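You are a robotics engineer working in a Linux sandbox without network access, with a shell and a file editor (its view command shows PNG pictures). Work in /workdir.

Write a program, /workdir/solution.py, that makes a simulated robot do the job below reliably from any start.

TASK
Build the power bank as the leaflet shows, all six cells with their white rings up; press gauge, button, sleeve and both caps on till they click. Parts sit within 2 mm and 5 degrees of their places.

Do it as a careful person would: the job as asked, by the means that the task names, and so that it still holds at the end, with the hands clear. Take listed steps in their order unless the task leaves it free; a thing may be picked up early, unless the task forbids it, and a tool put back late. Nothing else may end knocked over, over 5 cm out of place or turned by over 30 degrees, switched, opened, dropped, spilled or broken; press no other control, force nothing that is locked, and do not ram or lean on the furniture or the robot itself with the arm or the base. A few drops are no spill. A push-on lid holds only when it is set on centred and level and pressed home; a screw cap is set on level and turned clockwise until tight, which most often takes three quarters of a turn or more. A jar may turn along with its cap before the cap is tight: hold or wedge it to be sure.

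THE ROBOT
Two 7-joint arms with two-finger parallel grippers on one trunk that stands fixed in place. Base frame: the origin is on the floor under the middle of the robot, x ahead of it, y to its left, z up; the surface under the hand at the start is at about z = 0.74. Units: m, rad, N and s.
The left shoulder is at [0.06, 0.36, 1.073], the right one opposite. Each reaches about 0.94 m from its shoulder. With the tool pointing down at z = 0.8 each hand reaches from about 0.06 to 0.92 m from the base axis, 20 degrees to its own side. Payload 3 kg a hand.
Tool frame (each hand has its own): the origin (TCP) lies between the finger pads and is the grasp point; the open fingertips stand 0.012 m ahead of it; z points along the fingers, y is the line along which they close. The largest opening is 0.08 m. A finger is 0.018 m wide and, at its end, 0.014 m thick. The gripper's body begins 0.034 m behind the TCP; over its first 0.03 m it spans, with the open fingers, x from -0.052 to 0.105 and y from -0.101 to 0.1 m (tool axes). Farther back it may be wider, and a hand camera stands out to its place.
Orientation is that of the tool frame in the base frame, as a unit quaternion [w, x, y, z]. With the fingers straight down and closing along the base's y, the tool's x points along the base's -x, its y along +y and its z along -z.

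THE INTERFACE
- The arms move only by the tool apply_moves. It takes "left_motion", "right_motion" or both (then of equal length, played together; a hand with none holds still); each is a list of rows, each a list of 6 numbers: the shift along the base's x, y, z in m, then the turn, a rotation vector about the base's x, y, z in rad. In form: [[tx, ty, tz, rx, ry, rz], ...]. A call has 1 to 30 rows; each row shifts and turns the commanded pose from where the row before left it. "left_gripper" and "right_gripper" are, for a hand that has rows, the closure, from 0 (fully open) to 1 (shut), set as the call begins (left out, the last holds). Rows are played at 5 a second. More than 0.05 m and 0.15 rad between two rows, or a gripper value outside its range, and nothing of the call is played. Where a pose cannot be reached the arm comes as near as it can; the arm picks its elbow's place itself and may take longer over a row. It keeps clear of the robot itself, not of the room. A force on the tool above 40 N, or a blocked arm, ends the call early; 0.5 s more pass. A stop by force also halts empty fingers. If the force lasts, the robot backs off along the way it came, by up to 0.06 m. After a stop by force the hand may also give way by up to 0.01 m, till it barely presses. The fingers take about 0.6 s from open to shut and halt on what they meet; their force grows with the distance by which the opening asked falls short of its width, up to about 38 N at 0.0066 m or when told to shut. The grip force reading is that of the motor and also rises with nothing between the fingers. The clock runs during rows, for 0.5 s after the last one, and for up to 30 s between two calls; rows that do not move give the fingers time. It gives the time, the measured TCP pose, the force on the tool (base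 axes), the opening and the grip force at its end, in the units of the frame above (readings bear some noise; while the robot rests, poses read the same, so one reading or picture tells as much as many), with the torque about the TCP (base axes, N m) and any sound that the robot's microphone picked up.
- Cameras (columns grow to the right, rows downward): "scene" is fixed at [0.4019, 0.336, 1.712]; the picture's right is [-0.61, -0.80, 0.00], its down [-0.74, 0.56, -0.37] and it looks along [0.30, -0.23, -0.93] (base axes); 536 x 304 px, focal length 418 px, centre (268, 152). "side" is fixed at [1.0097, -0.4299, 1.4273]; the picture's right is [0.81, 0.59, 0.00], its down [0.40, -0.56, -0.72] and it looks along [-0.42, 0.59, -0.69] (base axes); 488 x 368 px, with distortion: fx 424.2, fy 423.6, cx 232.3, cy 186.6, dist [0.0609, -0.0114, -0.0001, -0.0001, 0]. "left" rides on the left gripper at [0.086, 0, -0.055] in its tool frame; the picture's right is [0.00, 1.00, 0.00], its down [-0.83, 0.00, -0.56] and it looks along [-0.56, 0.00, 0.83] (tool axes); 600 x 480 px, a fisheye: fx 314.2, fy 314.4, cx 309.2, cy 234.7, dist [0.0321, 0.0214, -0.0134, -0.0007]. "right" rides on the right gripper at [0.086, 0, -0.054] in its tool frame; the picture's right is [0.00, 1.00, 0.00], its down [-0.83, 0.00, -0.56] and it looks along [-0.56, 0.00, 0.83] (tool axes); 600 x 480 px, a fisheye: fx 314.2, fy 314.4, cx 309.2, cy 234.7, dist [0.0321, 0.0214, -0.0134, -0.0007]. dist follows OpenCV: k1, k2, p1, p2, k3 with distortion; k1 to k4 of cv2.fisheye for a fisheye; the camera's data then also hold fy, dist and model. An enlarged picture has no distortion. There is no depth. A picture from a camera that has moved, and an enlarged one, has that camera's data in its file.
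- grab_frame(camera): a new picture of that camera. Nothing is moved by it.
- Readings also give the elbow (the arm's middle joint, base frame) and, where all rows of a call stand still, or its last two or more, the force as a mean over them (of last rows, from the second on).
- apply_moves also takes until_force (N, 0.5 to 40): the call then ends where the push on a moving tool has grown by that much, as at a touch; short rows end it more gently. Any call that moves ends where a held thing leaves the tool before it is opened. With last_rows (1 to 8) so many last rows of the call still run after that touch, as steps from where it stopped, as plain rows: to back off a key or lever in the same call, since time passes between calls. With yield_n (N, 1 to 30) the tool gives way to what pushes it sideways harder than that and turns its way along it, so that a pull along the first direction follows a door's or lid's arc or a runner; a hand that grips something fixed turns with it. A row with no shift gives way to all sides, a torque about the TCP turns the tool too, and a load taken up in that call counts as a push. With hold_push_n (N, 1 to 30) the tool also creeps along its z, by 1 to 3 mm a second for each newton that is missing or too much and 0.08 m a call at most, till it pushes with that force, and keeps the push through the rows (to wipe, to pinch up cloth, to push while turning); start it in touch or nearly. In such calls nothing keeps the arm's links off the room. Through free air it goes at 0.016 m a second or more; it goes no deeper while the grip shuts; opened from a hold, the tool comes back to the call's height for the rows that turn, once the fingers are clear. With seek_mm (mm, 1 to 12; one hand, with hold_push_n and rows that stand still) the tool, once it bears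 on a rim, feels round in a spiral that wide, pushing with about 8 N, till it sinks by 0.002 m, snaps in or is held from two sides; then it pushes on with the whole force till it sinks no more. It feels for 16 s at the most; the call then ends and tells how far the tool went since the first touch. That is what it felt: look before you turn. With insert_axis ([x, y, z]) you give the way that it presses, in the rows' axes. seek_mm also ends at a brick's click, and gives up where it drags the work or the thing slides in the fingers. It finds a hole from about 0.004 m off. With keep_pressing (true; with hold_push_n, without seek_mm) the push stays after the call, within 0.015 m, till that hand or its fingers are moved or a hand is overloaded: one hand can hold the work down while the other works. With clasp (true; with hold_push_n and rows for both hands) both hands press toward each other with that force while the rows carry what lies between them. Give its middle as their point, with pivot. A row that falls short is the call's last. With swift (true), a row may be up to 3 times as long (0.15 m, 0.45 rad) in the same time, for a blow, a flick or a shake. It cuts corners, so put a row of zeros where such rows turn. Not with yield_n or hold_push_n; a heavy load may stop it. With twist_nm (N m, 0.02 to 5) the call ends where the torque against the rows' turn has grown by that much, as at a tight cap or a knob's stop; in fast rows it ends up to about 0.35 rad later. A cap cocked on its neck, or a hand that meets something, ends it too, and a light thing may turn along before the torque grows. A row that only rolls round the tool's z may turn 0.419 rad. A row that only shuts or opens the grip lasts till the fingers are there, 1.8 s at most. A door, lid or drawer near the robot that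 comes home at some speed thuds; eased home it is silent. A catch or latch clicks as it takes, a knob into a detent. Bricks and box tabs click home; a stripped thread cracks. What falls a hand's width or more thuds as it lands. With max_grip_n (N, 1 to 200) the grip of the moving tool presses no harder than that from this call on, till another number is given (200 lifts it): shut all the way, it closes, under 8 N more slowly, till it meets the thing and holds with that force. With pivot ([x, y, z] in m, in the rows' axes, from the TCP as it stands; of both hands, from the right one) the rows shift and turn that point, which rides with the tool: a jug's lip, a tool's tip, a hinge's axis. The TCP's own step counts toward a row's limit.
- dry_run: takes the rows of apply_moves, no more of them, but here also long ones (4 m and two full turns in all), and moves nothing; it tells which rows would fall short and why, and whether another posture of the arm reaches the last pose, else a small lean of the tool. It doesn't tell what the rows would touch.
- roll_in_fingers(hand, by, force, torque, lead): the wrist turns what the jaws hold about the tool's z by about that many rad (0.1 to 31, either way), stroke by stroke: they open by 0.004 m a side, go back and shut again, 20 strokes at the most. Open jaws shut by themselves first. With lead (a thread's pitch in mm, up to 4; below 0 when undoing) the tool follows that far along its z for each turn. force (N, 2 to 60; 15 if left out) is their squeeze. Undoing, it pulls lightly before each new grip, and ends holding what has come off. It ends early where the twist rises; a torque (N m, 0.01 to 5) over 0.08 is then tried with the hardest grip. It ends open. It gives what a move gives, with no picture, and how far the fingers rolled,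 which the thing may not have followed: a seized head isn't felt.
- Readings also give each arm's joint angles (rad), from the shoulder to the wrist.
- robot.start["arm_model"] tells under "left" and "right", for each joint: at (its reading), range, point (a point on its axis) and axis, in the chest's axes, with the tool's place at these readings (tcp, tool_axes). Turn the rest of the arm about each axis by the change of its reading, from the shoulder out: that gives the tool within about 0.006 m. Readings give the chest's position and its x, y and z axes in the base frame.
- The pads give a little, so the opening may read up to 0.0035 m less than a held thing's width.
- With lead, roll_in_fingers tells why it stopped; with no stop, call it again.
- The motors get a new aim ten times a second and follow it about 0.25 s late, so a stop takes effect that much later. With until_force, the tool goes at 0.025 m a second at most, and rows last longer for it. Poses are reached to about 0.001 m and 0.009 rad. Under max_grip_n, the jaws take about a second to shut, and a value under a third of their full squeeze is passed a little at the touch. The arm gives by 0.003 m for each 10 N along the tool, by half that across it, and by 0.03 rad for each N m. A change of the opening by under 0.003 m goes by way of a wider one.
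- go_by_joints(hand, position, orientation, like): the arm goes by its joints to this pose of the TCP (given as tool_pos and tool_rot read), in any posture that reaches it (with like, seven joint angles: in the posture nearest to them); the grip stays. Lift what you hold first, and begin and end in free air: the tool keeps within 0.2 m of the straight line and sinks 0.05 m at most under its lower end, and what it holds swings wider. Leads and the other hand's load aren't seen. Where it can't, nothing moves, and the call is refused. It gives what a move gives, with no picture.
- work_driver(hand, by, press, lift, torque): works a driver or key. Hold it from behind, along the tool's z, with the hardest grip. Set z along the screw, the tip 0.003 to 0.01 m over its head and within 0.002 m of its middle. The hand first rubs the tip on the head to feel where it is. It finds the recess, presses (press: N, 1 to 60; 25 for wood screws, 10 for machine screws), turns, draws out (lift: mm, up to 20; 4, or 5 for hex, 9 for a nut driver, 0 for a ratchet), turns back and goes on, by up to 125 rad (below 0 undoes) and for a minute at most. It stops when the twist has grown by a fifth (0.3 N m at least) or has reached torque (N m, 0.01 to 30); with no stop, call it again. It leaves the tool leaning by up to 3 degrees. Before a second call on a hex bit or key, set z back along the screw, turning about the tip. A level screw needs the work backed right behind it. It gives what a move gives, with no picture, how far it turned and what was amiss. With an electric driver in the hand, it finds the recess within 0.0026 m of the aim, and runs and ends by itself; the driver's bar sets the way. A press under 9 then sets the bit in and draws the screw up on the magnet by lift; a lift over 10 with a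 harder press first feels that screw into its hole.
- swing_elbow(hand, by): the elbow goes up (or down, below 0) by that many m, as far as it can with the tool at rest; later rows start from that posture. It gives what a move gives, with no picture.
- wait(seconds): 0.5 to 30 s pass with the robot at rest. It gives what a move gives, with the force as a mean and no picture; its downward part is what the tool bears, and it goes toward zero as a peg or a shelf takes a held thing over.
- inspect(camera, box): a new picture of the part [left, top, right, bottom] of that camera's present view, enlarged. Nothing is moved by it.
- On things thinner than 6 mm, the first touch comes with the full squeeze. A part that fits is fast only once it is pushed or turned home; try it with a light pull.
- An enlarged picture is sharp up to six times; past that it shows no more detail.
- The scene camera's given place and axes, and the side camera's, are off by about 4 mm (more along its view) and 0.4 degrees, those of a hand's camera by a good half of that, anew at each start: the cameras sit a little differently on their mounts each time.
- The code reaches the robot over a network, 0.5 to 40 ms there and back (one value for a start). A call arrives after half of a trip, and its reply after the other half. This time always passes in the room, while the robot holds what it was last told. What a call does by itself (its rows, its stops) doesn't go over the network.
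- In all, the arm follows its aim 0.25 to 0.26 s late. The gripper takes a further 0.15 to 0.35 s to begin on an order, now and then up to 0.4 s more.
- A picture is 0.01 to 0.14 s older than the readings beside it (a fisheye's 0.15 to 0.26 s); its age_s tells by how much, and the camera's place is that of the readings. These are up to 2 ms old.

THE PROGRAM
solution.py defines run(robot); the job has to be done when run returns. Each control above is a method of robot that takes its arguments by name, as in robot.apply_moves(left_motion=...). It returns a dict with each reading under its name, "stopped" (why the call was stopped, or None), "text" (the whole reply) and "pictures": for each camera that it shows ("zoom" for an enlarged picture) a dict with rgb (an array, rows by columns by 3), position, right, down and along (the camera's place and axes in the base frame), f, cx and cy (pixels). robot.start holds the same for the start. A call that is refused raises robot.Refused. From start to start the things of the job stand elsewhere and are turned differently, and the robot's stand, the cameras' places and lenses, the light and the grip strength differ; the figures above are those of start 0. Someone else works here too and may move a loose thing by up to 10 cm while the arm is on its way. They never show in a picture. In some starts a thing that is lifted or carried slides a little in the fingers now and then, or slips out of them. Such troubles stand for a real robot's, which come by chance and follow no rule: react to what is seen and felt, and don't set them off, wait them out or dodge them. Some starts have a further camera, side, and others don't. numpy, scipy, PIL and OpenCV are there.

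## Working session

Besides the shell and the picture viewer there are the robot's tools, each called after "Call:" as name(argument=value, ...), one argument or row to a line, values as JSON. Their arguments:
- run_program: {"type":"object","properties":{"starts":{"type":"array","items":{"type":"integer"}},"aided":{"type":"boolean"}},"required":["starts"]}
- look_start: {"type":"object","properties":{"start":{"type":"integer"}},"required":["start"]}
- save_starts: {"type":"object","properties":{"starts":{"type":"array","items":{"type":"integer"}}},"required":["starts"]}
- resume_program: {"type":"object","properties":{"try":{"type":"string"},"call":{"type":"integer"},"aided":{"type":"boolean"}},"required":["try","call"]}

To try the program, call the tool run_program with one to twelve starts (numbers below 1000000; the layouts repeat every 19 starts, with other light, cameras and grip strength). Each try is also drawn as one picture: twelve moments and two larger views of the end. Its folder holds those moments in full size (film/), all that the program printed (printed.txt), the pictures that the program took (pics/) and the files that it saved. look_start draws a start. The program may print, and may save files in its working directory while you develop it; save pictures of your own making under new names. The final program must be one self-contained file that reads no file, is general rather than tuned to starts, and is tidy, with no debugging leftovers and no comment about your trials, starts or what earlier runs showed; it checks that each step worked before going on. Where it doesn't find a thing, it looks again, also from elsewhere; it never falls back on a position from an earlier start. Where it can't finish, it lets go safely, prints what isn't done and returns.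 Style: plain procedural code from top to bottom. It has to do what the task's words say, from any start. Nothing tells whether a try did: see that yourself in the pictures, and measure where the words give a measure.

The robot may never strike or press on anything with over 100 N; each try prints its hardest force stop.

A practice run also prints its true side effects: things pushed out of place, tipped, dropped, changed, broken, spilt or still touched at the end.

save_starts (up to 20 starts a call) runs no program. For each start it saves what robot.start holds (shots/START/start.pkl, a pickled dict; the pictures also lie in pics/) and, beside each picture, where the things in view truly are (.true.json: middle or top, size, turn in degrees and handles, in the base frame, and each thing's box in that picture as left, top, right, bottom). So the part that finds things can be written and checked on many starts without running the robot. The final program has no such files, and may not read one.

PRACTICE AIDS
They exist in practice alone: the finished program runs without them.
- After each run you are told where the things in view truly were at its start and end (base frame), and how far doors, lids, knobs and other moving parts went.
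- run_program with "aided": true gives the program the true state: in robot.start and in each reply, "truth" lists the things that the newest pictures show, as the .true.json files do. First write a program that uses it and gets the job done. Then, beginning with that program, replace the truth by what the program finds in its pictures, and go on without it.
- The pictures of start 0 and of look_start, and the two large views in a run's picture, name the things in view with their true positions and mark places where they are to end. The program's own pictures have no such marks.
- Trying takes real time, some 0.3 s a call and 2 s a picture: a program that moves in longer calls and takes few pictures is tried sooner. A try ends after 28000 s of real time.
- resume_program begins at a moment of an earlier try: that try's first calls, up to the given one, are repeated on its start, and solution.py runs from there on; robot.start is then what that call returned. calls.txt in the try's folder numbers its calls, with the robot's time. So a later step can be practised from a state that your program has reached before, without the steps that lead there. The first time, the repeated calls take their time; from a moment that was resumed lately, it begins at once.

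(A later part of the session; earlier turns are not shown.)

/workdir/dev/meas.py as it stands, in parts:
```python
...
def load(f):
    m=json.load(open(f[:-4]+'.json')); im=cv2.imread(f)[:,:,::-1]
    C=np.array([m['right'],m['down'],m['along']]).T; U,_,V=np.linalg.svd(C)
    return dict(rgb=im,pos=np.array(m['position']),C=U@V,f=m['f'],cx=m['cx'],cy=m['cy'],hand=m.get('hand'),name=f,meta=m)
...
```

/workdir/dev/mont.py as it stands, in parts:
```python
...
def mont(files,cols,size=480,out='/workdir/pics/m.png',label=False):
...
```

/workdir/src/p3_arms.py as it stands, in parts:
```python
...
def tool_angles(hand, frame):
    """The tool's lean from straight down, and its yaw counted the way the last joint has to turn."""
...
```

```bash
cd /workdir && ls -la . src dev runs | head -100 && cat src/p1_geometry.py src/p3_arms.py dev/e5.py
```

```text
.:
total 48
drwxr-xr-x  9 agent agent  4096 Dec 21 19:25 .
drwxr-xr-x 22 root  root   4096 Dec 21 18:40 ..
drwxr-xr-x  2 agent agent  4096 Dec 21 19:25 __pycache__
drwxr-xr-x  2 agent agent  4096 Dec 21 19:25 dev
drwxr-xr-x  2 agent agent  4096 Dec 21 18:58 pics
drwxr-xr-x 18 agent agent  4096 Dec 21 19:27 runs
drwxr-xr-x 21 agent agent  4096 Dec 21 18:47 shots
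-rw-r--r--  1 agent agent 10633 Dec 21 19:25 solution.py
drwxr-xr-x  2 agent agent  4096 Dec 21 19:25 src
drwxr-xr-x  3 agent agent  4096 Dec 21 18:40 start0

dev:
total 52
drwxr-xr-x 2 agent agent 4096 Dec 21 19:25 .
drwxr-xr-x 9 agent agent 4096 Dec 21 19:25 ..
-rw-r--r-- 1 agent agent 1373 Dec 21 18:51 e1.py
-rw-r--r-- 1 agent agent 2241 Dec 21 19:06 e2.py
-rw-r--r-- 1 agent agent 1317 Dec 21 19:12 e3.py
-rw-r--r-- 1 agent agent  659 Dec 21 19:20 e4.py
-rw-r--r-- 1 agent agent 1494 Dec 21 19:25 e5.py
-rw-r--r-- 1 agent agent 1733 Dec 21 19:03 m1.py
-rw-r--r-- 1 agent agent 3013 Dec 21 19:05 m2.py
-rw-r--r-- 1 agent agent 4967 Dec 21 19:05 meas.py
-rw-r--r-- 1 agent agent  819 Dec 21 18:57 mont.py
-rw-r--r-- 1 agent agent 2617 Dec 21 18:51 xlib.py

runs:
total 72
drwxr-xr-x 18 agent agent 4096 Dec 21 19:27 .
drwxr-xr-x  9 agent agent 4096 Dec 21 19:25 ..
drwxr-xr-x  4 agent agent 4096 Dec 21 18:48 002_start2
drwxr-xr-x  4 agent agent 4096 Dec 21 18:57 003_start2
drwxr-xr-x  4 agent agent 4096 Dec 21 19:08 004_start2
drwxr-xr-x  4 agent agent 4096 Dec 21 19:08 004_start21
drwxr-xr-x  4 agent agent 4096 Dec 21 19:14 005_start2
drwxr-xr-x  4 agent agent 4096 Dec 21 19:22 006_start2
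drwxr-xr-x  4 agent agent 4096 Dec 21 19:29 007_start0
drwxr-xr-x  4 agent agent 4096 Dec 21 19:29 007_start1
drwxr-xr-x  4 agent agent 4096 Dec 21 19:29 007_start13
drwxr-xr-x  4 agent agent 4096 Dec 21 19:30 007_start2
drwxr-xr-x  4 agent agent 4096 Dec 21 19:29 007_start3
drwxr-xr-x  4 agent agent 4096 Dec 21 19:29 007_start4
drwxr-xr-x  4 agent agent 4096 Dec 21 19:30 007_start5
drwxr-xr-x  4 agent agent 4096 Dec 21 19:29 007_start6
drwxr-xr-x  4 agent agent 4096 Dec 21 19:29 007_start7
drwxr-xr-x  4 agent agent 4096 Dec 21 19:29 007_start9

src:
total 20
drwxr-xr-x 2 agent agent 4096 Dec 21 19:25 .
drwxr-xr-x 9 agent agent 4096 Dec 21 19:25 ..
-rw-r--r-- 1 agent agent 2438 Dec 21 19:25 p1_geometry.py
-rw-r--r-- 1 agent agent 6701 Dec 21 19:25 p3_arms.py
"""Builds the power bank of the leaflet with the two arms and their hand cameras.

Lengths are in metres, except in the tables of shapes, which are in millimetres.
Poses are 4 x 4 matrices in the base frame. A part's own frame has its origin in the
middle of its underside, x across it, y along it and z up.
"""
import cv2
import numpy as np
from scipy.optimize import least_squares
from scipy.spatial.transform import Rotation

MM = 0.001
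TABLE_Z = 0.74
HANDS = ("left", "right")
UP = np.array([0.0, 0.0, 1.0])
DOWN = np.diag([-1.0, 1.0, -1.0])
RANDOM = np.random.default_rng(1)

STATE = {}


class Trouble(Exception):
    """A step didn't work; the caller may look again and repeat it."""


# ---------------------------------------------------------------- poses

def turn(vector):
    return Rotation.from_rotvec(vector).as_matrix()


def yawed(angle):
    c, s = np.cos(angle), np.sin(angle)
    return np.array([[c, -s, 0.0], [s, c, 0.0], [0.0, 0.0, 1.0]])


def rotvec(matrix):
    return Rotation.from_matrix(matrix).as_rotvec()


def pose(position=(0, 0, 0), rotation=np.eye(3)):
    result = np.eye(4)
    result[:3, :3] = rotation
    result[:3, 3] = position
    return result


def inverse(frame):
    return pose(-frame[:3, 3] @ frame[:3, :3], frame[:3, :3].T)


def into(frame, points):
    """Points of the base frame, given in that frame."""
    return (points - frame[:3, 3]) @ frame[:3, :3]


def out_of(frame, points):
    """Points of that frame, given in the base frame."""
    return points @ frame[:3, :3].T + frame[:3, 3]


def shifted(frame, offset):
    return pose(frame[:3, 3] + offset, frame[:3, :3])


def norm(vectors):
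    return np.linalg.norm(vectors, axis=-1)


def unit(vectors):
    return vectors / np.maximum(norm(vectors), 1e-12)[..., None]


def wrapped(angle):
    return (angle + np.pi) % (2 * np.pi) - np.pi


def swing(start, end):
    """The shortest rotation, as a vector, that takes one direction into another."""
    axis = np.cross(start, end)
    if norm(axis) < 1e-9:
        axis = np.cross(start, [0.6, 0.8, 0.0]) * 1e-9
    return unit(axis) * np.arctan2(norm(axis), start @ end)


def tilt_of(frame):
    return np.arccos(np.clip(frame[2, 2], -1, 1))


def yaw_of(frame):
    level = turn(swing(frame[:3, 2], UP)) @ frame[:3, :3]
    return np.arctan2(level[1, 0], level[0, 0])


def grid(*axes):
    return np.stack(np.meshgrid(*axes, indexing="ij"), -1).reshape(-1, len(axes))


# ---------------------------------------------------------------- the arms

SHOULDER = {"left": np.array([0.06, 0.36, 1.073]), "right": np.array([0.06, -0.36, 1.073])}
SIDE = {"left": 1.0, "right": -1.0}
HOME = {hand: pose([0.40, SIDE[hand] * 0.45, 1.02], DOWN) for hand in HANDS}
UPPER_ARM, FOREARM = 0.3266, 0.3928
STILL = [0.0] * 6


def other(hand):
    return "right" if hand == "left" else "left"


def reading(hand, name):
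    return np.array(STATE["reply"][f"{hand}_{name}"])


def tool(hand):
    w, x, y, z = reading(hand, "tool_rot")
    return pose(reading(hand, "tool_pos") + STATE["shift"][hand],
                Rotation.from_quat([x, y, z, w]).as_matrix())


def arm_shape(hand, frames):
    """For tool poses: the wrist's place, the forearm's direction, and whether they are in reach."""
    along, ahead = frames[..., :3, 2], -frames[..., :3, 0]
    flange = frames[..., :3, 3] - 0.207 * along
    wrist = flange
    for _ in range(5):
        span = wrist - SHOULDER[hand]
        distance, out = norm(span), unit(span)
        above = unit(UP - out * out[..., 2:])
        cosine = (FOREARM ** 2 + distance ** 2 - UPPER_ARM ** 2) / (2 * FOREARM * distance)
        dip = (np.arccos(np.clip(cosine, -1, 1)) + 0.2116)[..., None]
        forearm = out * np.cos(dip) - above * np.sin(dip)
        bend = np.sum(forearm * along, -1)
        across = unit(forearm - along * bend[..., None])
        wrist = flange - 0.088 * across
    roll = -SIDE[hand] * np.arctan2(np.sum(np.cross(across, ahead) * along, -1), np.sum(across * ahead, -1))
    roll = wrapped(roll + 0.785)
    distance = norm(wrist - SHOULDER[hand])
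    fine = (distance < 0.714) & (distance > 0.3) & (np.abs(roll) < 2.62) & (bend < 0.97) & (bend > -0.8)
    return wrist, forearm, fine


def tool_angles(hand, frame):
    """The tool's lean from straight down, and its yaw counted the way the last joint has to turn."""
    lean = swing(-UP, frame[:3, 2])
    level = turn(-lean) @ frame[:3, :3] @ DOWN
    out = frame[:3, 3] - SHOULDER[hand]
    middle = np.arctan2(out[1], out[0]) - SIDE[hand] * 0.785
    return lean, middle + wrapped(np.arctan2(level[1, 0], level[0, 0]) - middle)


def between(hand, start, goal, stride=0.04, twist=0.14):
    """Tool poses that lead from one pose to another, the last one included."""
    (lean0, yaw0), (lean1, yaw1) = tool_angles(hand, start), tool_angles(hand, goal)
    shift = goal[:3, 3] - start[:3, 3]
    count = int(np.ceil(max(norm(shift) / stride, (abs(yaw1 - yaw0) + norm(lean1 - lean0)) / twist, 1)))
    return [pose(start[:3, 3] + part * shift,
                 turn(lean0 + part * (lean1 - lean0)) @ yawed(yaw0 + part * (yaw1 - yaw0)) @ DOWN)
            for part in np.arange(1, count + 1) / count]


def rows_through(start, frames):
    rows = []
    for frame in frames:
        rows.append(np.r_[frame[:3, 3] - start[:3, 3], rotvec(frame[:3, :3] @ start[:3, :3].T)])
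        start = frame
    return rows


def send(hand, rows, opening=None, **options):
    """Plays rows and keeps track of the pose that the arm was last told to take."""
    if opening is not None:
        options[f"{hand}_gripper"] = float(np.clip(1 - opening / 0.08, 0, 1))
    options[f"{hand}_motion"] = [[float(value) for value in row] for row in rows]
    reply = STATE["reply"] = STATE["robot"].apply_moves(**options)
    aim, now = STATE["aim"][hand], tool(hand)
    for row in rows:
        aim = pose(aim[:3, 3] + row[:3], turn(row[3:]) @ aim[:3, :3])
    shift, twist = now[:3, 3] - aim[:3, 3], rotvec(now[:3, :3] @ aim[:3, :3].T)
    lost = reply["stopped"] or norm(shift) > 2.5 * MM or norm(twist) > 0.03
    weight = 1.0 if lost else 0.25
    STATE["aim"][hand] = pose(aim[:3, 3] + weight * shift, turn(weight * twist) @ aim[:3, :3])
    return reply


def move(hand, goals, stride=0.04, rest=1, opening=None, **options):
    """Goes through the poses and checks that the tool got to the last."""
    frames = [STATE["aim"][hand]]
    for goal in goals:
        frames += between(hand, frames[-1], goal, stride)
    rows = rows_through(frames[0], frames[1:]) + [STILL] * rest
    for first in range(0, len(rows), 30):
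        reply = send(hand, rows[first:first + 30], opening, **options)
        opening = None
        if reply["stopped"]:
            raise Trouble(f"the {hand} arm was stopped: {reply['stopped']}")
    miss = inverse(goals[-1]) @ tool(hand)
    if norm(miss[:3, 3]) > 4 * MM or norm(rotvec(miss[:3, :3])) > 0.05:
        raise Trouble(f"the {hand} arm fell short")


# ---------------------------------------------------------------- the cameras

def camera_frame(picture):
    axes = np.array([picture["right"], picture["down"], picture["along"]]).T
    return pose(picture["position"], Rotation.from_matrix(axes).as_matrix())


def lens_pixels(hand, frame, points):
    """Where points lie in the whole picture of a hand camera with the tool at that pose."""
    lens = STATE["lens"][hand]
    local = into(frame @ STATE["mount"][hand], points)
    radius = np.maximum(norm(local[:, :2]), 1e-9)
    angle = np.arctan2(radius, local[:, 2])
    if lens.get("model") == "fisheye":
        spread = angle * (1 + sum(k * angle ** (2 * i + 2) for i, k in enumerate(lens["dist"])))
    else:
        spread = np.tan(np.minimum(angle, 1.4))
    return [lens["cx"], lens["cy"]] + lens["f"] * local[:, :2] * (spread / radius)[:, None]


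def shoot(hand, points):
    """An enlarged picture of the region of these points, or None if it is out of view."""
    pixels = lens_pixels(hand, tool(hand), points)
    size = STATE["lens"][hand]["rgb"].shape[1::-1]
    low, high = pixels.min(0), pixels.max(0)
    grow = np.maximum(100 - (high - low), 0) / 2
    low, high = np.maximum(low - grow, 0), np.minimum(high + grow, size)
    if (high - low).min() < 30:
        return None
    box = [int(value) for value in np.r_[low, high]]
    picture = STATE["robot"].inspect(camera=hand, box=box)["pictures"]["zoom"]
    return {"rgb": picture["rgb"], "f": picture["f"], "centre": np.array([picture["cx"], picture["cy"]]),
            "hand": hand, "gap": float(reading(hand, "finger_gap")),
            "tool": camera_frame(picture) @ inverse(STATE["given_mount"][hand])}


def begin(robot):
    STATE.clear()
    STATE.update(robot=robot, reply=robot.start, shift={hand: np.zeros(3) for hand in HANDS},
                 aim={}, lens={}, mount={}, given_mount={})
    for hand in HANDS:
        picture = robot.start["pictures"].get(hand) or robot.grab_frame(camera=hand)["pictures"][hand]
        STATE["aim"][hand] = tool(hand)
        STATE["lens"][hand] = picture
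        STATE["mount"][hand] = STATE["given_mount"][hand] = inverse(tool(hand)) @ camera_frame(picture)


import pickle,time
def station(hand,camera,yaw,lean=(0,0,0)):
    R=turn(lean)@yawed(yaw)@DOWN
    return pose(np.array(camera)-R@STATE['mount'][hand][:3,3],R)
def run(robot):
    begin(robot); V=[]; t0=time.time()
    for h in HANDS: move(h,[HOME[h]])
    for h,cols in (('right',[-0.16]),('left',[0.08,0.32,0.56])):
        st=[(y,(0.76,y+0.10,1.055),-1.4) for y in cols]+[(y,(0.60,y,1.055),0) for y in cols[::-1]]+[(y,(0.75,y-0.10,1.055),1.25) for y in cols]
        for y,c,yaw in st:
            T=station(h,c,yaw)
            try: move(h,[T],rest=2)
            except Trouble as e: print(e,c,yaw,arm_shape(h,T)[2])
            for x in (0.635,0.865):
                V.append(shoot(h,grid([x-.125,x,x+.125],[y-.13,y,y+.13],[0.745])))
        if 'truth' in robot.start:
          P=np.array([t for t in robot.start['truth'] if 'yellow' in t['name']][0]['centre'])
          for yaw,lean,off,d in [(-1.2,0,0.45,0.2),(0,0.35,0.25,0.24),(0,-0.35,0.65,0.21),(1.2,0,0.45,0.2)]:
            yaw=yaw-0.4*SIDE[h]
            T=station(h,P+d*yawed(yaw)@[-np.sin(off),0,np.cos(off)],yaw,yawed(yaw)@[0,lean,0])
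            try: move(h,[T],rest=2)
            except Trouble as e: print(e,yaw,lean,arm_shape(h,T)[2])
            V.append(shoot(h,P+grid([-.038,.038],[-.028,.028],[0]))); V[-1]['cal']=True
        move(h,[shifted(tool(h),[0,0,1.0-tool(h)[2,3]]),HOME[h]])
    pickle.dump(dict(V=V,mount=STATE['mount'],truth=robot.start.get('truth')),open('survey.pkl','wb'))
    print(time.time()-t0)
```

```bash
cd /workdir && cat dev/meas.py && cat dev/mont.py && ls runs/007_start0 && cat runs/007_start0/printed.txt | head -50 && cat runs/007_start0/calls.txt | head -80
```

```text
import os; os.environ["OPENBLAS_NUM_THREADS"]="1"
import numpy as np, cv2, json, glob
from scipy.spatial.transform import Rotation as Rot
from scipy.optimize import least_squares
def load(f):
    m=json.load(open(f[:-4]+'.json')); im=cv2.imread(f)[:,:,::-1]
    C=np.array([m['right'],m['down'],m['along']]).T; U,_,V=np.linalg.svd(C)
    return dict(rgb=im,pos=np.array(m['position']),C=U@V,f=m['f'],cx=m['cx'],cy=m['cy'],hand=m.get('hand'),name=f,meta=m)
def cam(v,cal):
    if cal is None: return v['pos'],v['C']
    return v['pos']+v['C']@cal[:3]*1e-3, v['C']@Rot.from_rotvec(cal[3:6]*1e-3).as_matrix()
def proj(v,P,cal=None):
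    p,C=cam(v,cal); q=(P-p)@C
    return np.stack([v['cx']+v['f']*q[...,0]/q[...,2], v['cy']+v['f']*q[...,1]/q[...,2]],-1)
def outline(cx,cy,w,l,r,n):
    """n=(per x side, per y side, per corner)"""
    pts=[];nor=[]
    for k,(sx,sy) in enumerate([(1,1),(-1,1),(-1,-1),(1,-1)]):
        a=(k+(np.arange(n[2])+.5)/n[2])*np.pi/2; d=np.c_[np.cos(a),np.sin(a)]
        pts.append([sx*(w/2-r),sy*(l/2-r)]+r*d); nor.append(d)
    for s in (1,-1):
        t=((np.arange(n[0])+.5)/max(n[0],1)-.5)*(w-2*r); pts.append(np.c_[t,0*t+s*l/2]); nor.append(np.c_[0*t,0*t+s])
        t=((np.arange(n[1])+.5)/max(n[1],1)-.5)*(l-2*r); pts.append(np.c_[0*t+s*w/2,t]); nor.append(np.c_[0*t+s,0*t])
    return np.vstack(pts)+[cx,cy],np.vstack(nor)
def inside(prs,P):
    o=np.zeros(P.shape[:-1],bool)
    for cx,cy,w,l,r,z0,z1,kind,e in prs:
        if kind==0: continue
        qx=np.abs(P[...,0]-cx)-(w/2-r); qy=np.abs(P[...,1]-cy)-(l/2-r)
        m=(np.hypot(np.maximum(qx,0),np.maximum(qy,0))<=max(r,1e-6))&(P[...,2]>=z0-(1e-3 if kind<0 else 0))&(P[...,2]<=z1+(1e-3 if kind<0 else 0))
        o=o|m if kind>0 else o&~m
    return o
def counts(prs,sp=0.8):
    return [(int(max(0,w-2*r)/sp),int(max(0,l-2*r)/sp),int(max(1,r*1.57/sp))) for cx,cy,w,l,r,*_ in prs]
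def edges(prs,cn):
    P=[];T=[];O=[];I=[]
    for i,((cx,cy,w,l,r,z0,z1,kind,e),n) in enumerate(zip(prs,cn)):
        p,d=outline(cx,cy,w,l,r,n)
        for c,z,s in (('t',z1,1),('b',z0,-1 if kind<0 else 0.5)):
            if c in e:
                P.append(np.c_[p,0*p[:,0]+z]); T.append(np.c_[-d[:,1],d[:,0],0*d[:,0]]); O.append(np.c_[d*kind,0*d[:,0]+s]); I+= [f'{i}{c}']*len(p)
    return np.vstack(P),np.vstack(T),np.vstack(O),np.array(I)
STEPS=0.15*1.25**np.arange(30)
def fit(files,model,par,free,pose0,cal=None,freecal=False,sched=(25,15,8,5,3,3),show=True,fixtilt=False):
    V=[load(f) for f in files]; par=dict(par); cn=counts(model(par))
    for v in V: v['g']=cv2.GaussianBlur(4*np.log(v["rgb"].astype(np.float32)+12),(0,0),1.0)
    cal=np.zeros(6) if cal is None else np.array(cal,float)
    x=np.r_[pose0,cal,[par[k] for k in free]].astype(float); x0=x.copy()
    def un(x):
        q=dict(par); q.update(zip(free,x[12:])); R=Rot.from_rotvec([x[3]*1e-3,x[4]*1e-3,0]).as_matrix()@Rot.from_rotvec([0,0,np.radians(x[5])]).as_matrix()
        return q,R,x[:3]*1e-3,x[6:12]
    for rad in sched:
        q,R,t,c=un(x); prs=model(q); P,T,O,I=edges(prs,cn); obs=[]
        for v in V:
            e=(cam(v,c)[0]-t)@R*1e3; d=e-P; d/=np.linalg.norm(d,axis=1)[:,None]
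            vis=~inside(prs,(P+0.08*O)[:,None]+STEPS[None,:,None]*d[:,None]).any(1)
            W=P@R.T*1e-3+t; u=proj(v,W,c); tt=proj(v,W+T@R.T*1e-4,c)-u; n=np.c_[-tt[:,1],tt[:,0]]; n/=np.linalg.norm(n,axis=1)[:,None]
            s=np.arange(-rad-1,rad+1.1,0.5); g=(u[:,None]+s[None,:,None]*n[:,None]).astype(np.float32)
            pr=cv2.remap(v['g'],g[...,0],g[...,1],cv2.INTER_LINEAR,borderMode=cv2.BORDER_REPLICATE)
            m=np.linalg.norm(pr[:,2:]-pr[:,:-2],axis=2); s=s[1:-1]
            pk=(m[:,1:-1]>=m[:,2:])&(m[:,1:-1]>m[:,:-2]); sc=pk*m[:,1:-1]*np.exp(-.5*(s[1:-1]/(0.6*rad))**2)
            k=sc.argmax(1)+1; i=np.arange(len(k)); a,b,cc=m[i,k-1],m[i,k],m[i,k+1]
            off=s[k]+0.5*0.5*(a-cc)/np.minimum(a-2*b+cc,-1e-6)
            ok=vis&(sc.max(1)>0.08); obs.append((ok,(u+off[:,None]*n)[ok],n[ok],np.sqrt(np.minimum(b[ok]/0.5,1)),u,vis))
        def res(x,pri=True):
            q,R,t,c=un(x); W=edges(model(q),cn)[0]@R.T*1e-3+t
            r=[((proj(v,W[o[0]],c)-o[1])*o[2]).sum(1)*o[3] for v,o in zip(V,obs)]
            if not pri: return r
            return np.concatenate(r+[(x[6:12]-x0[6:12])*(0.5 if freecal else 300),(x[12:]-x0[12:])*0.3,(x[2:5]-x0[2:5])*(300 if fixtilt else 0.01)])
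        x=least_squares(res,x,loss='soft_l1' if rad>5 else 'cauchy',f_scale=max(0.7,rad/6),x_scale='jac',max_nfev=15).x
    q,R,t,c=un(x); r=res(x,False)
    print('pose',np.round(x[:6],2),'cal',np.round(c,2) if freecal else '','med',[round(float(np.median(np.abs(a))),2) for a in r]); print({k:round(float(q[k]),2) for k in free})
    out=[]
    for v,o in zip(V,obs):
        im=np.ascontiguousarray((255*(v['rgb'][:,:,::-1]/255.)**0.6).astype(np.uint8))
        for p in o[4][o[5]]: cv2.circle(im,(int(p[0]*16),int(p[1]*16)),8,(0,255,0),-1,cv2.LINE_AA,4)
        out.append(im)
    return x,out
import cv2,numpy as np,sys
def mont(files,cols,size=480,out='/workdir/pics/m.png',label=False):
    ims=[]
    for f in files:
        im=cv2.imread(f) if isinstance(f,str) else f
        s=size/max(im.shape[:2]); im=cv2.resize(im,None,fx=s,fy=s,interpolation=cv2.INTER_AREA if s<1 else cv2.INTER_CUBIC)
        if label and isinstance(f,str): cv2.putText(im,f.split('/')[-1][:-4],(4,14),0,0.5,(0,255,255),1)
        ims.append(im)
    H=max(i.shape[0] for i in ims); W=max(i.shape[1] for i in ims)
    ims=[cv2.copyMakeBorder(i,0,H-i.shape[0],0,W-i.shape[1],0) for i in ims]
    while len(ims)%cols: ims.append(np.zeros_like(ims[0]))
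    cv2.imwrite(out,np.vstack([np.hstack(ims[i:i+cols]) for i in range(0,len(ims),cols)]))
if __name__=='__main__':
    mont(sys.argv[3:],int(sys.argv[1]),int(sys.argv[2]),label=True)
calls.txt
film
film.png
pics
printed.txt
solution.py
survey.pkl
the left arm fell short (0.76, 0.18, 1.055) -1.4 True
the left arm fell short (0.76, 0.66, 1.055) -1.4 True
167.22788548469543
1 1.6 s apply_moves
2 4.7 s apply_moves
3 8.2 s apply_moves
4 8.3 s inspect
5 8.3 s inspect
6 11.5 s apply_moves
7 11.5 s inspect
8 11.6 s inspect
9 14.3 s apply_moves
10 14.3 s inspect
11 14.4 s inspect
12 18.3 s apply_moves
13 18.3 s inspect
14 21.7 s apply_moves
15 21.7 s inspect
16 23.9 s apply_moves
17 23.9 s inspect
18 27.2 s apply_moves
19 27.3 s inspect
20 31.6 s apply_moves
21 35.1 s apply_moves
22 35.1 s inspect
23 35.2 s inspect
24 37.5 s apply_moves
25 37.5 s inspect
26 37.6 s inspect
27 39.9 s apply_moves
28 39.9 s inspect
29 40.0 s inspect
30 42.9 s apply_moves
31 43.0 s inspect
32 43.0 s inspect
33 45.3 s apply_moves
34 45.4 s inspect
35 45.4 s inspect
36 47.7 s apply_moves
37 47.8 s inspect
38 47.8 s inspect
39 50.5 s apply_moves
40 50.6 s inspect
41 50.6 s inspect
42 52.8 s apply_moves
43 52.8 s inspect
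44 52.8 s inspect
45 55.2 s apply_moves
46 55.2 s inspect
47 55.2 s inspect
48 60.4 s apply_moves
49 60.4 s inspect
50 63.7 s apply_moves
51 63.8 s inspect
52 65.7 s apply_moves
53 65.7 s inspect
54 69.1 s apply_moves
55 69.1 s inspect
56 73.0 s apply_moves
```

```bash
cd /workdir && cat > dev/v1.py <<'E'
import pickle,sys,numpy as np
sys.path.insert(0,'dev'); from mont import mont
d=pickle.load(open(sys.argv[1],'rb'))
print([ (v['rgb'].shape,round(v['f'])) for v in d['V']])
mont([v['rgb'][:,:,::-1] for v in d['V'] if not v.get('cal')][:12],4,480)
for t in d['truth']: print(t)
E
python3 dev/v1.py runs/007_start6/survey.pkl; ls start0/pics
```

```text
[((600, 600, 3), 514), ((600, 600, 3), 515), ((600, 600, 3), 511), ((600, 600, 3), 758), ((600, 600, 3), 496), ((600, 600, 3), 489), ((600, 600, 3), 1214), ((600, 600, 3), 1595), ((600, 600, 3), 1402), ((600, 600, 3), 1433), ((600, 600, 3), 510), ((600, 600, 3), 508), ((600, 600, 3), 511), ((600, 600, 3), 508), ((600, 600, 3), 507), ((600, 600, 3), 507), ((600, 600, 3), 513), ((600, 600, 3), 761), ((600, 600, 3), 511), ((600, 600, 3), 754), ((600, 600, 3), 511), ((600, 600, 3), 757), ((600, 600, 3), 494), ((600, 600, 3), 486), ((600, 600, 3), 493), ((600, 600, 3), 488), ((600, 600, 3), 494), ((600, 600, 3), 487), ((600, 600, 3), 1423), ((600, 600, 3), 1610), ((600, 600, 3), 1400), ((600, 600, 3), 1213)]
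{'name': 'case foot', 'centre': [0.758, 0.145, 0.745], 'size': [0.052, 0.073, 0.01], 'yaw': -113.0, 'tilt': 0, 'foot_top_z': [0.74, 0.75]}
{'name': 'green contact board', 'centre': [0.785, 0.255, 0.755], 'size': [0.044, 0.065, 0.002], 'yaw': -90.0, 'tilt': 0, 'foot_top_z': [0.754, 0.756]}
{'name': 'grey cell spacer', 'centre': [0.785, 0.332, 0.751], 'size': [0.044, 0.065, 0.012], 'yaw': -90.0, 'tilt': 0, 'foot_top_z': [0.745, 0.756]}
{'name': 'red cell spacer', 'centre': [0.807, 0.436, 0.753], 'size': [0.044, 0.065, 0.016], 'yaw': 77.0, 'tilt': 0, 'foot_top_z': [0.745, 0.761]}
{'name': 'round cell', 'centre': [0.553, 0.367, 0.772], 'size': [0.018, 0.018, 0.065], 'yaw': -81.0, 'tilt': 0, 'foot_top_z': [0.74, 0.805]}
{'name': 'round cell', 'centre': [0.683, 0.503, 0.772], 'size': [0.018, 0.018, 0.065], 'yaw': -15.0, 'tilt': 0, 'foot_top_z': [0.74, 0.805]}
{'name': 'round cell', 'centre': [0.615, 0.168, 0.772], 'size': [0.018, 0.018, 0.065], 'yaw': -178.0, 'tilt': 0, 'foot_top_z': [0.74, 0.805]}
{'name': 'round cell', 'centre': [0.683, 0.119, 0.772], 'size': [0.018, 0.018, 0.065], 'yaw': -121.0, 'tilt': 0, 'foot_top_z': [0.74, 0.805]}
{'name': 'round cell', 'centre': [0.715, 0.485, 0.749], 'size': [0.018, 0.018, 0.065], 'yaw': 174.0, 'tilt': 90, 'foot_top_z': [0.738, 0.76]}
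{'name': 'round cell', 'centre': [0.723, 0.345, 0.777], 'size': [0.018, 0.018, 0.065], 'yaw': 140.0, 'tilt': 0, 'foot_top_z': [0.745, 0.81]}
{'name': 'yellow contact board', 'centre': [0.635, 0.045, 0.755], 'size': [0.043, 0.064, 0.001], 'yaw': -90.0, 'tilt': 0, 'foot_top_z': [0.754, 0.755]}
{'name': 'blue power board', 'centre': [0.635, 0.033, 0.761], 'size': [0.043, 0.064, 0.013], 'yaw': 18.0, 'tilt': 0, 'foot_top_z': [0.755, 0.768]}
{'name': 'charge gauge', 'centre': [0.856, -0.005, 0.746], 'size': [0.026, 0.012, 0.01], 'yaw': 66.0, 'tilt': 90, 'foot_top_z': [0.74, 0.752]}
{'name': 'orange button', 'centre': [0.571, -0.076, 0.745], 'size': [0.01, 0.01, 0.011], 'yaw': -115.0, 'tilt': 0, 'foot_top_z': [0.74, 0.751]}
{'name': 'case sleeve', 'centre': [0.862, -0.16, 0.783], 'size': [0.052, 0.073, 0.08], 'yaw': 76.0, 'tilt': 4, 'foot_top_z': [0.74, 0.826]}
{'name': 'top cap', 'centre': [0.759, -0.04, 0.749], 'size': [0.052, 0.073, 0.007], 'yaw': -141.0, 'tilt': 0, 'foot_top_z': [0.745, 0.752]}
000_left.json
000_left.png
000_right.json
000_right.png
000_scene.json
000_scene.png
000_side.json
000_side.png
```

View /workdir/pics/m.png

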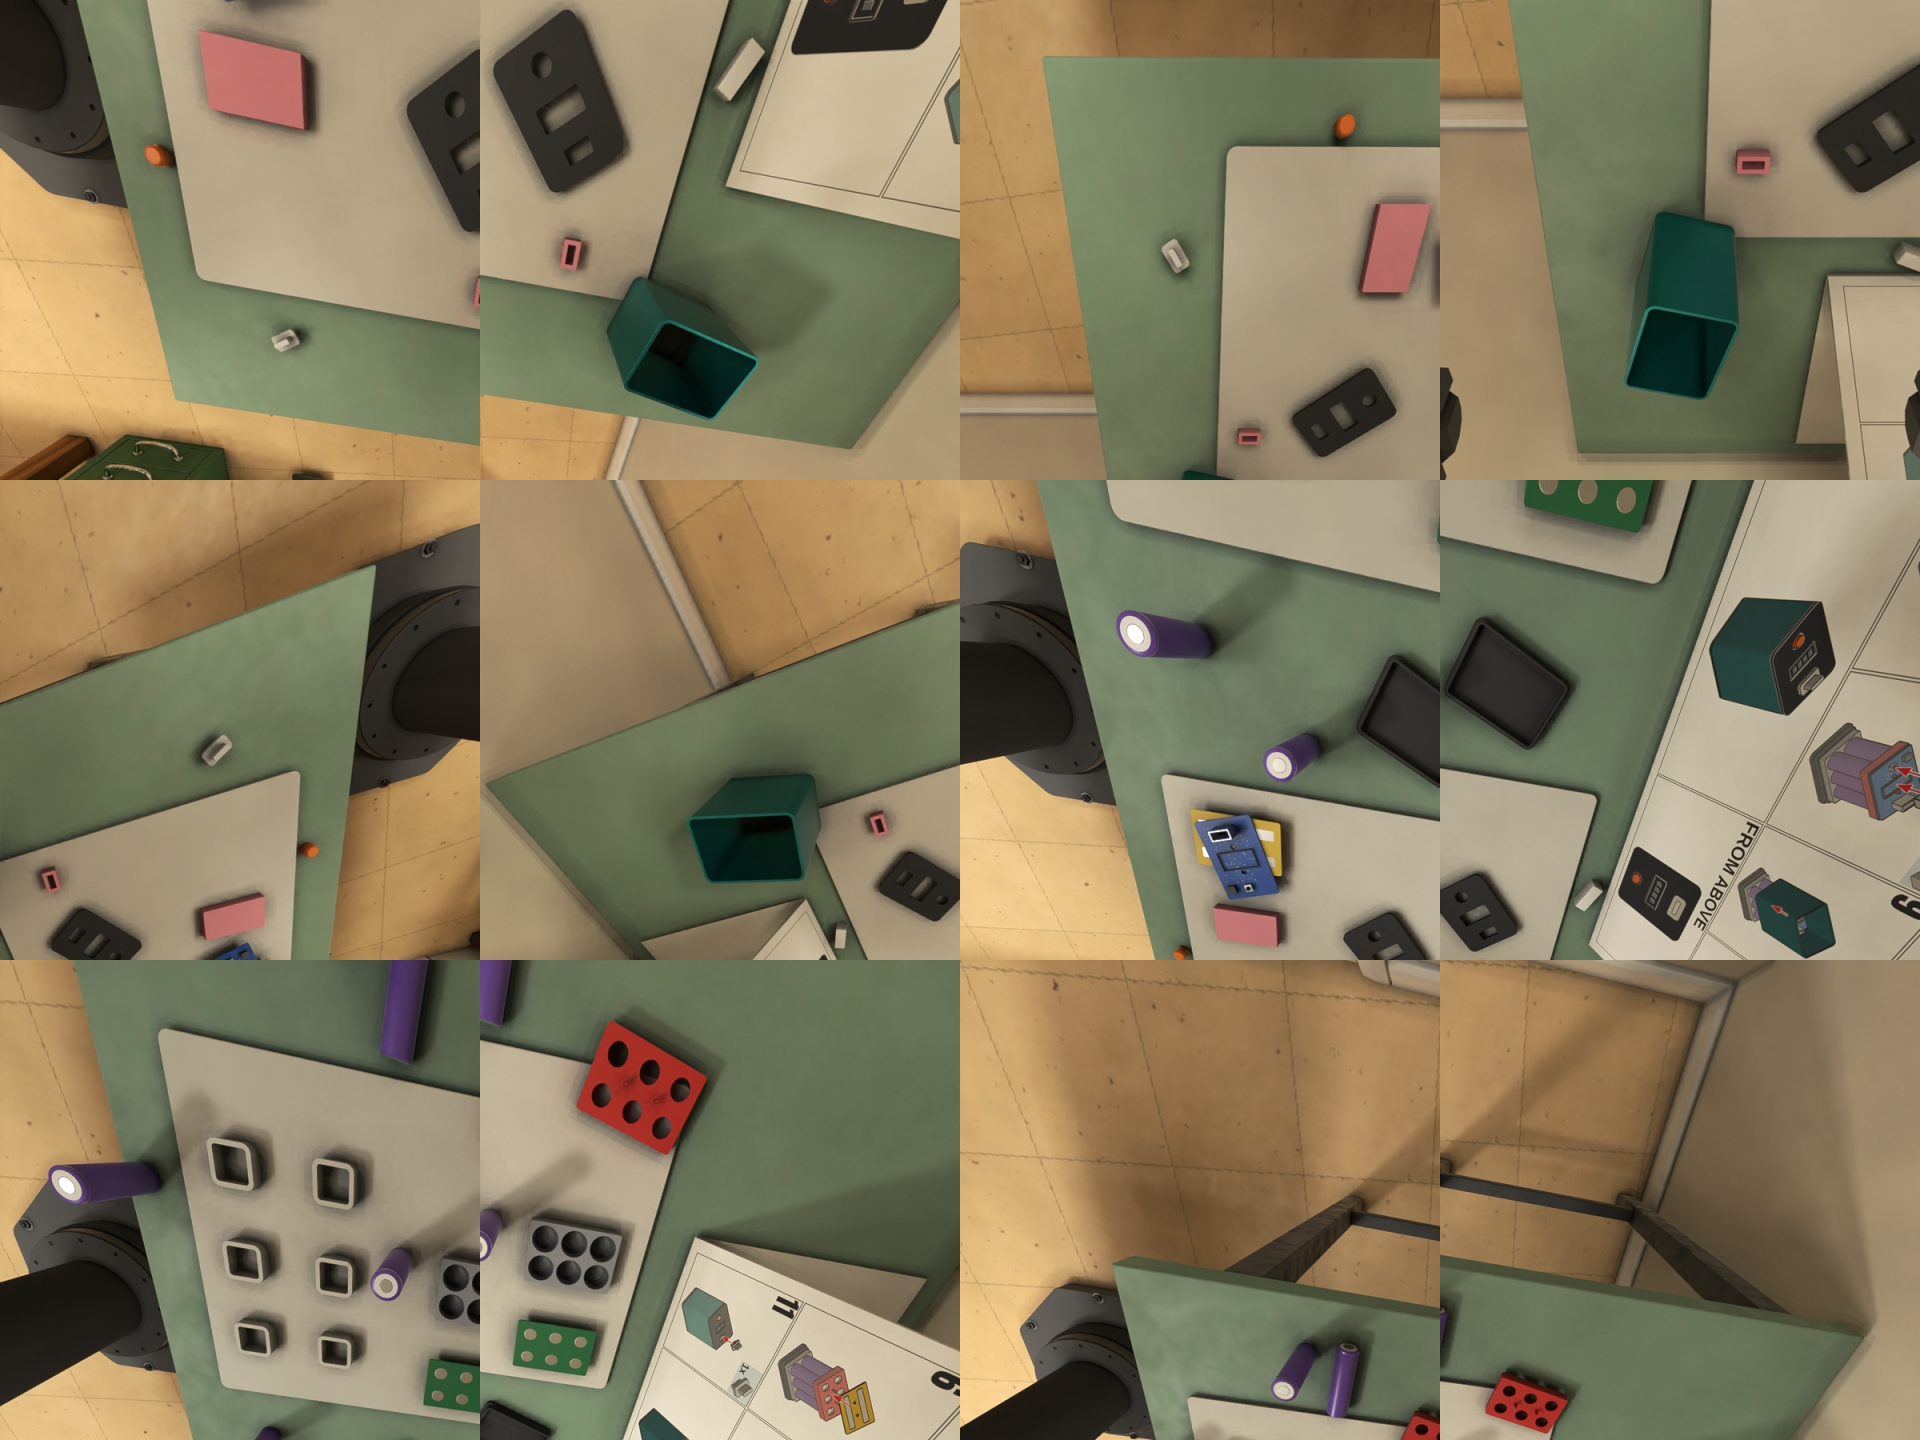

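```bash
cd /workdir && cat > dev/v2.py <<'E'
import pickle,sys,numpy as np
exec(open('src/p1_geometry.py').read()); exec(open('src/p3_arms.py').read())
np.set_printoptions(precision=4,suppress=True)
for s in (0,13,6):
  d=pickle.load(open(f'runs/007_start{s}/survey.pkl','rb'))
  print(s)
  for i in (10,12,14,16):
    v=d['V'][i]; C=v['tool']@d['mount'][v['hand']]
    print(C[:3,3],tool_angles(v['hand'],v['tool']))
E
python3 dev/v2.py; cat runs/007_start13/printed.txt runs/007_start9/printed.txt| tail -20; python3 dev/mont.py 5 380 $(for i in $(seq 0 18); do ls shots/$i/pics/*scene.png; done)
python3 - <<'E'
import pickle,numpy as np
for s in (0,6,9,13):
    d=pickle.load(open(f'/workdir/shots/{s}/start.pkl','rb')); print(s,d['chest position'],d['chest axes'],d['left_joint angles'],d['left_tool_pos'],d['right_joint angles'])
print(d['arm_model']['left'])
E
```

```text
0
[0.7559 0.1826 1.0567] (array([-0.0012, -0.0005,  0.    ]), np.float64(-1.400981753659825))
[0.7614 0.4191 1.0559] (array([-0.001 , -0.0008,  0.    ]), np.float64(-1.4007334197176906))
[0.7572 0.6564 1.0519] (array([ 0.0046, -0.0037,  0.    ]), np.float64(-1.3947789968475028))
[0.6008 0.5621 1.0563] (array([ 0.001 ,  0.0054, -0.    ]), np.float64(-0.0055470593067765694))
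13
[0.762  0.1807 1.0515] (array([ 0.0056,  0.0004, -0.    ]), np.float64(-1.3989214837544282))
[0.7579 0.4212 1.0585] (array([-0.0018,  0.0042,  0.    ]), np.float64(-1.399644298639775))
[0.7627 0.6579 1.0527] (array([-0.0034, -0.0043,  0.    ]), np.float64(-1.4021881831993575))
[0.6007 0.5624 1.0567] (array([-0.0031,  0.0075,  0.    ]), np.float64(-0.0009955673425591782))
6
[0.7587 0.1798 1.0546] (array([ 0.0022,  0.0016, -0.    ]), np.float64(-1.3977474422225638))
[0.7583 0.42   1.0549] (array([ 0.0013,  0.    , -0.    ]), np.float64(-1.4000954080684416))
[0.7599 0.6593 1.0535] (array([ 0.0014,  0.0006, -0.    ]), np.float64(-1.400100070531536))
[0.5992 0.5607 1.055 ] (array([-0.001 , -0.0019,  0.    ]), np.float64(0.0007619368109086366))
the left arm fell short (0.76, 0.18, 1.055) -1.4 True
the left arm fell short (0.76, 0.42000000000000004, 1.055) -1.4 True
171.96589875221252
the left arm fell short (0.76, 0.66, 1.055) -1.4 True
Traceback (most recent call last):
  File "solution.py", line 273, in run
    move(h,[shifted(tool(h),[0,0,1.0-tool(h)[2,3]]),HOME[h]])
    ~~~~^^^^^^^^^^^^^^^^^^^^^^^^^^^^^^^^^^^^^^^^^^^^^^^^^^^^^
  File "solution.py", line 200, in move
    raise Trouble(f"the {hand} arm fell short")
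<run_path>.Trouble: the left arm fell short
0 [-0.0001, -0.0001, 1.0731] [[1.0, 0.0, 0.0], [0.0, 1.0, 0.0], [0.0, 0.0, 1.0]] [0.028, -0.271, 0.073, 2.592, 0.026, 0.82, 0.08] [0.4783, 0.3177, 0.9905] [0.321, 0.403, 0.072, 1.611, -0.031, 1.129, 0.4]
6 [-0.0, 0.0001, 1.0731] [[1.0, 0.0, 0.0], [0.0, 1.0, 0.0], [0.0, 0.0, 1.0]] [-0.033, -0.099, -0.007, 2.21, 0.0, 1.031, -0.04] [0.5705, 0.3805, 1.0621] [0.41, 0.002, 0.07, 2.135, 0.0, 1.005, 0.478]
9 [0.0001, -0.0001, 1.073] [[1.0, 0.0, 0.0], [0.0, 1.0, 0.0], [0.0, 0.0, 1.0]] [-0.014, 0.002, 0.002, 2.176, 0.0, 0.962, -0.012] [0.5933, 0.3667, 1.03] [0.48, 0.087, 0.087, 2.18, -0.01, 0.874, 0.572]
13 [-0.0, -0.0001, 1.073] [[1.0, 0.0, 0.0], [0.0, 1.0, 0.0], [0.0, 0.0, 1.0]] [0.089, -0.454, 0.101, 2.62, 0.054, 0.976, 0.15] [0.4412, 0.2856, 1.0387] [0.511, -0.003, 0.133, 2.201, 0.0, 0.944, 0.642]
{'at': [0.08919, -0.45413, 0.10123, 2.61956, 0.05358, 0.97477, 0.14992], 'range': [[-2.86234, 2.86234], [-1.72788, 1.72788], [-2.86234, 2.86234], [0.10472, 3.03687], [-2.86234, 2.86234], [-0.57596, 3.12414], [-3.64774, 2.07694]], 'point': [[0.06, 0.36, 0.0], [0.06, 0.36, 0.0], [-0.0781, 0.3723, 0.284], [-0.0054, 0.3575, 0.32], [0.3539, 0.2987, 0.1727], [0.3539, 0.2987, 0.1727], [0.441, 0.2855, 0.0657]], 'axis': [[0.0, 0.0, -1.0], [0.089, 0.996, 0.0], [0.437, -0.0391, -0.8986], [0.179, 0.9829, 0.0443], [-0.8184, 0.1237, 0.5612], [0.1495, 0.9888, 0.0], [-0.0001, 0.0, 1.0]], 'slides': [False, False, False, False, False, False, False], 'tcp': [0.441, 0.2855, -0.0343], 'tool_axes': [[-1.0, 0.0, -0.0001], [0.0, 1.0, 0.0], [0.0001, 0.0, -1.0]]}
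```

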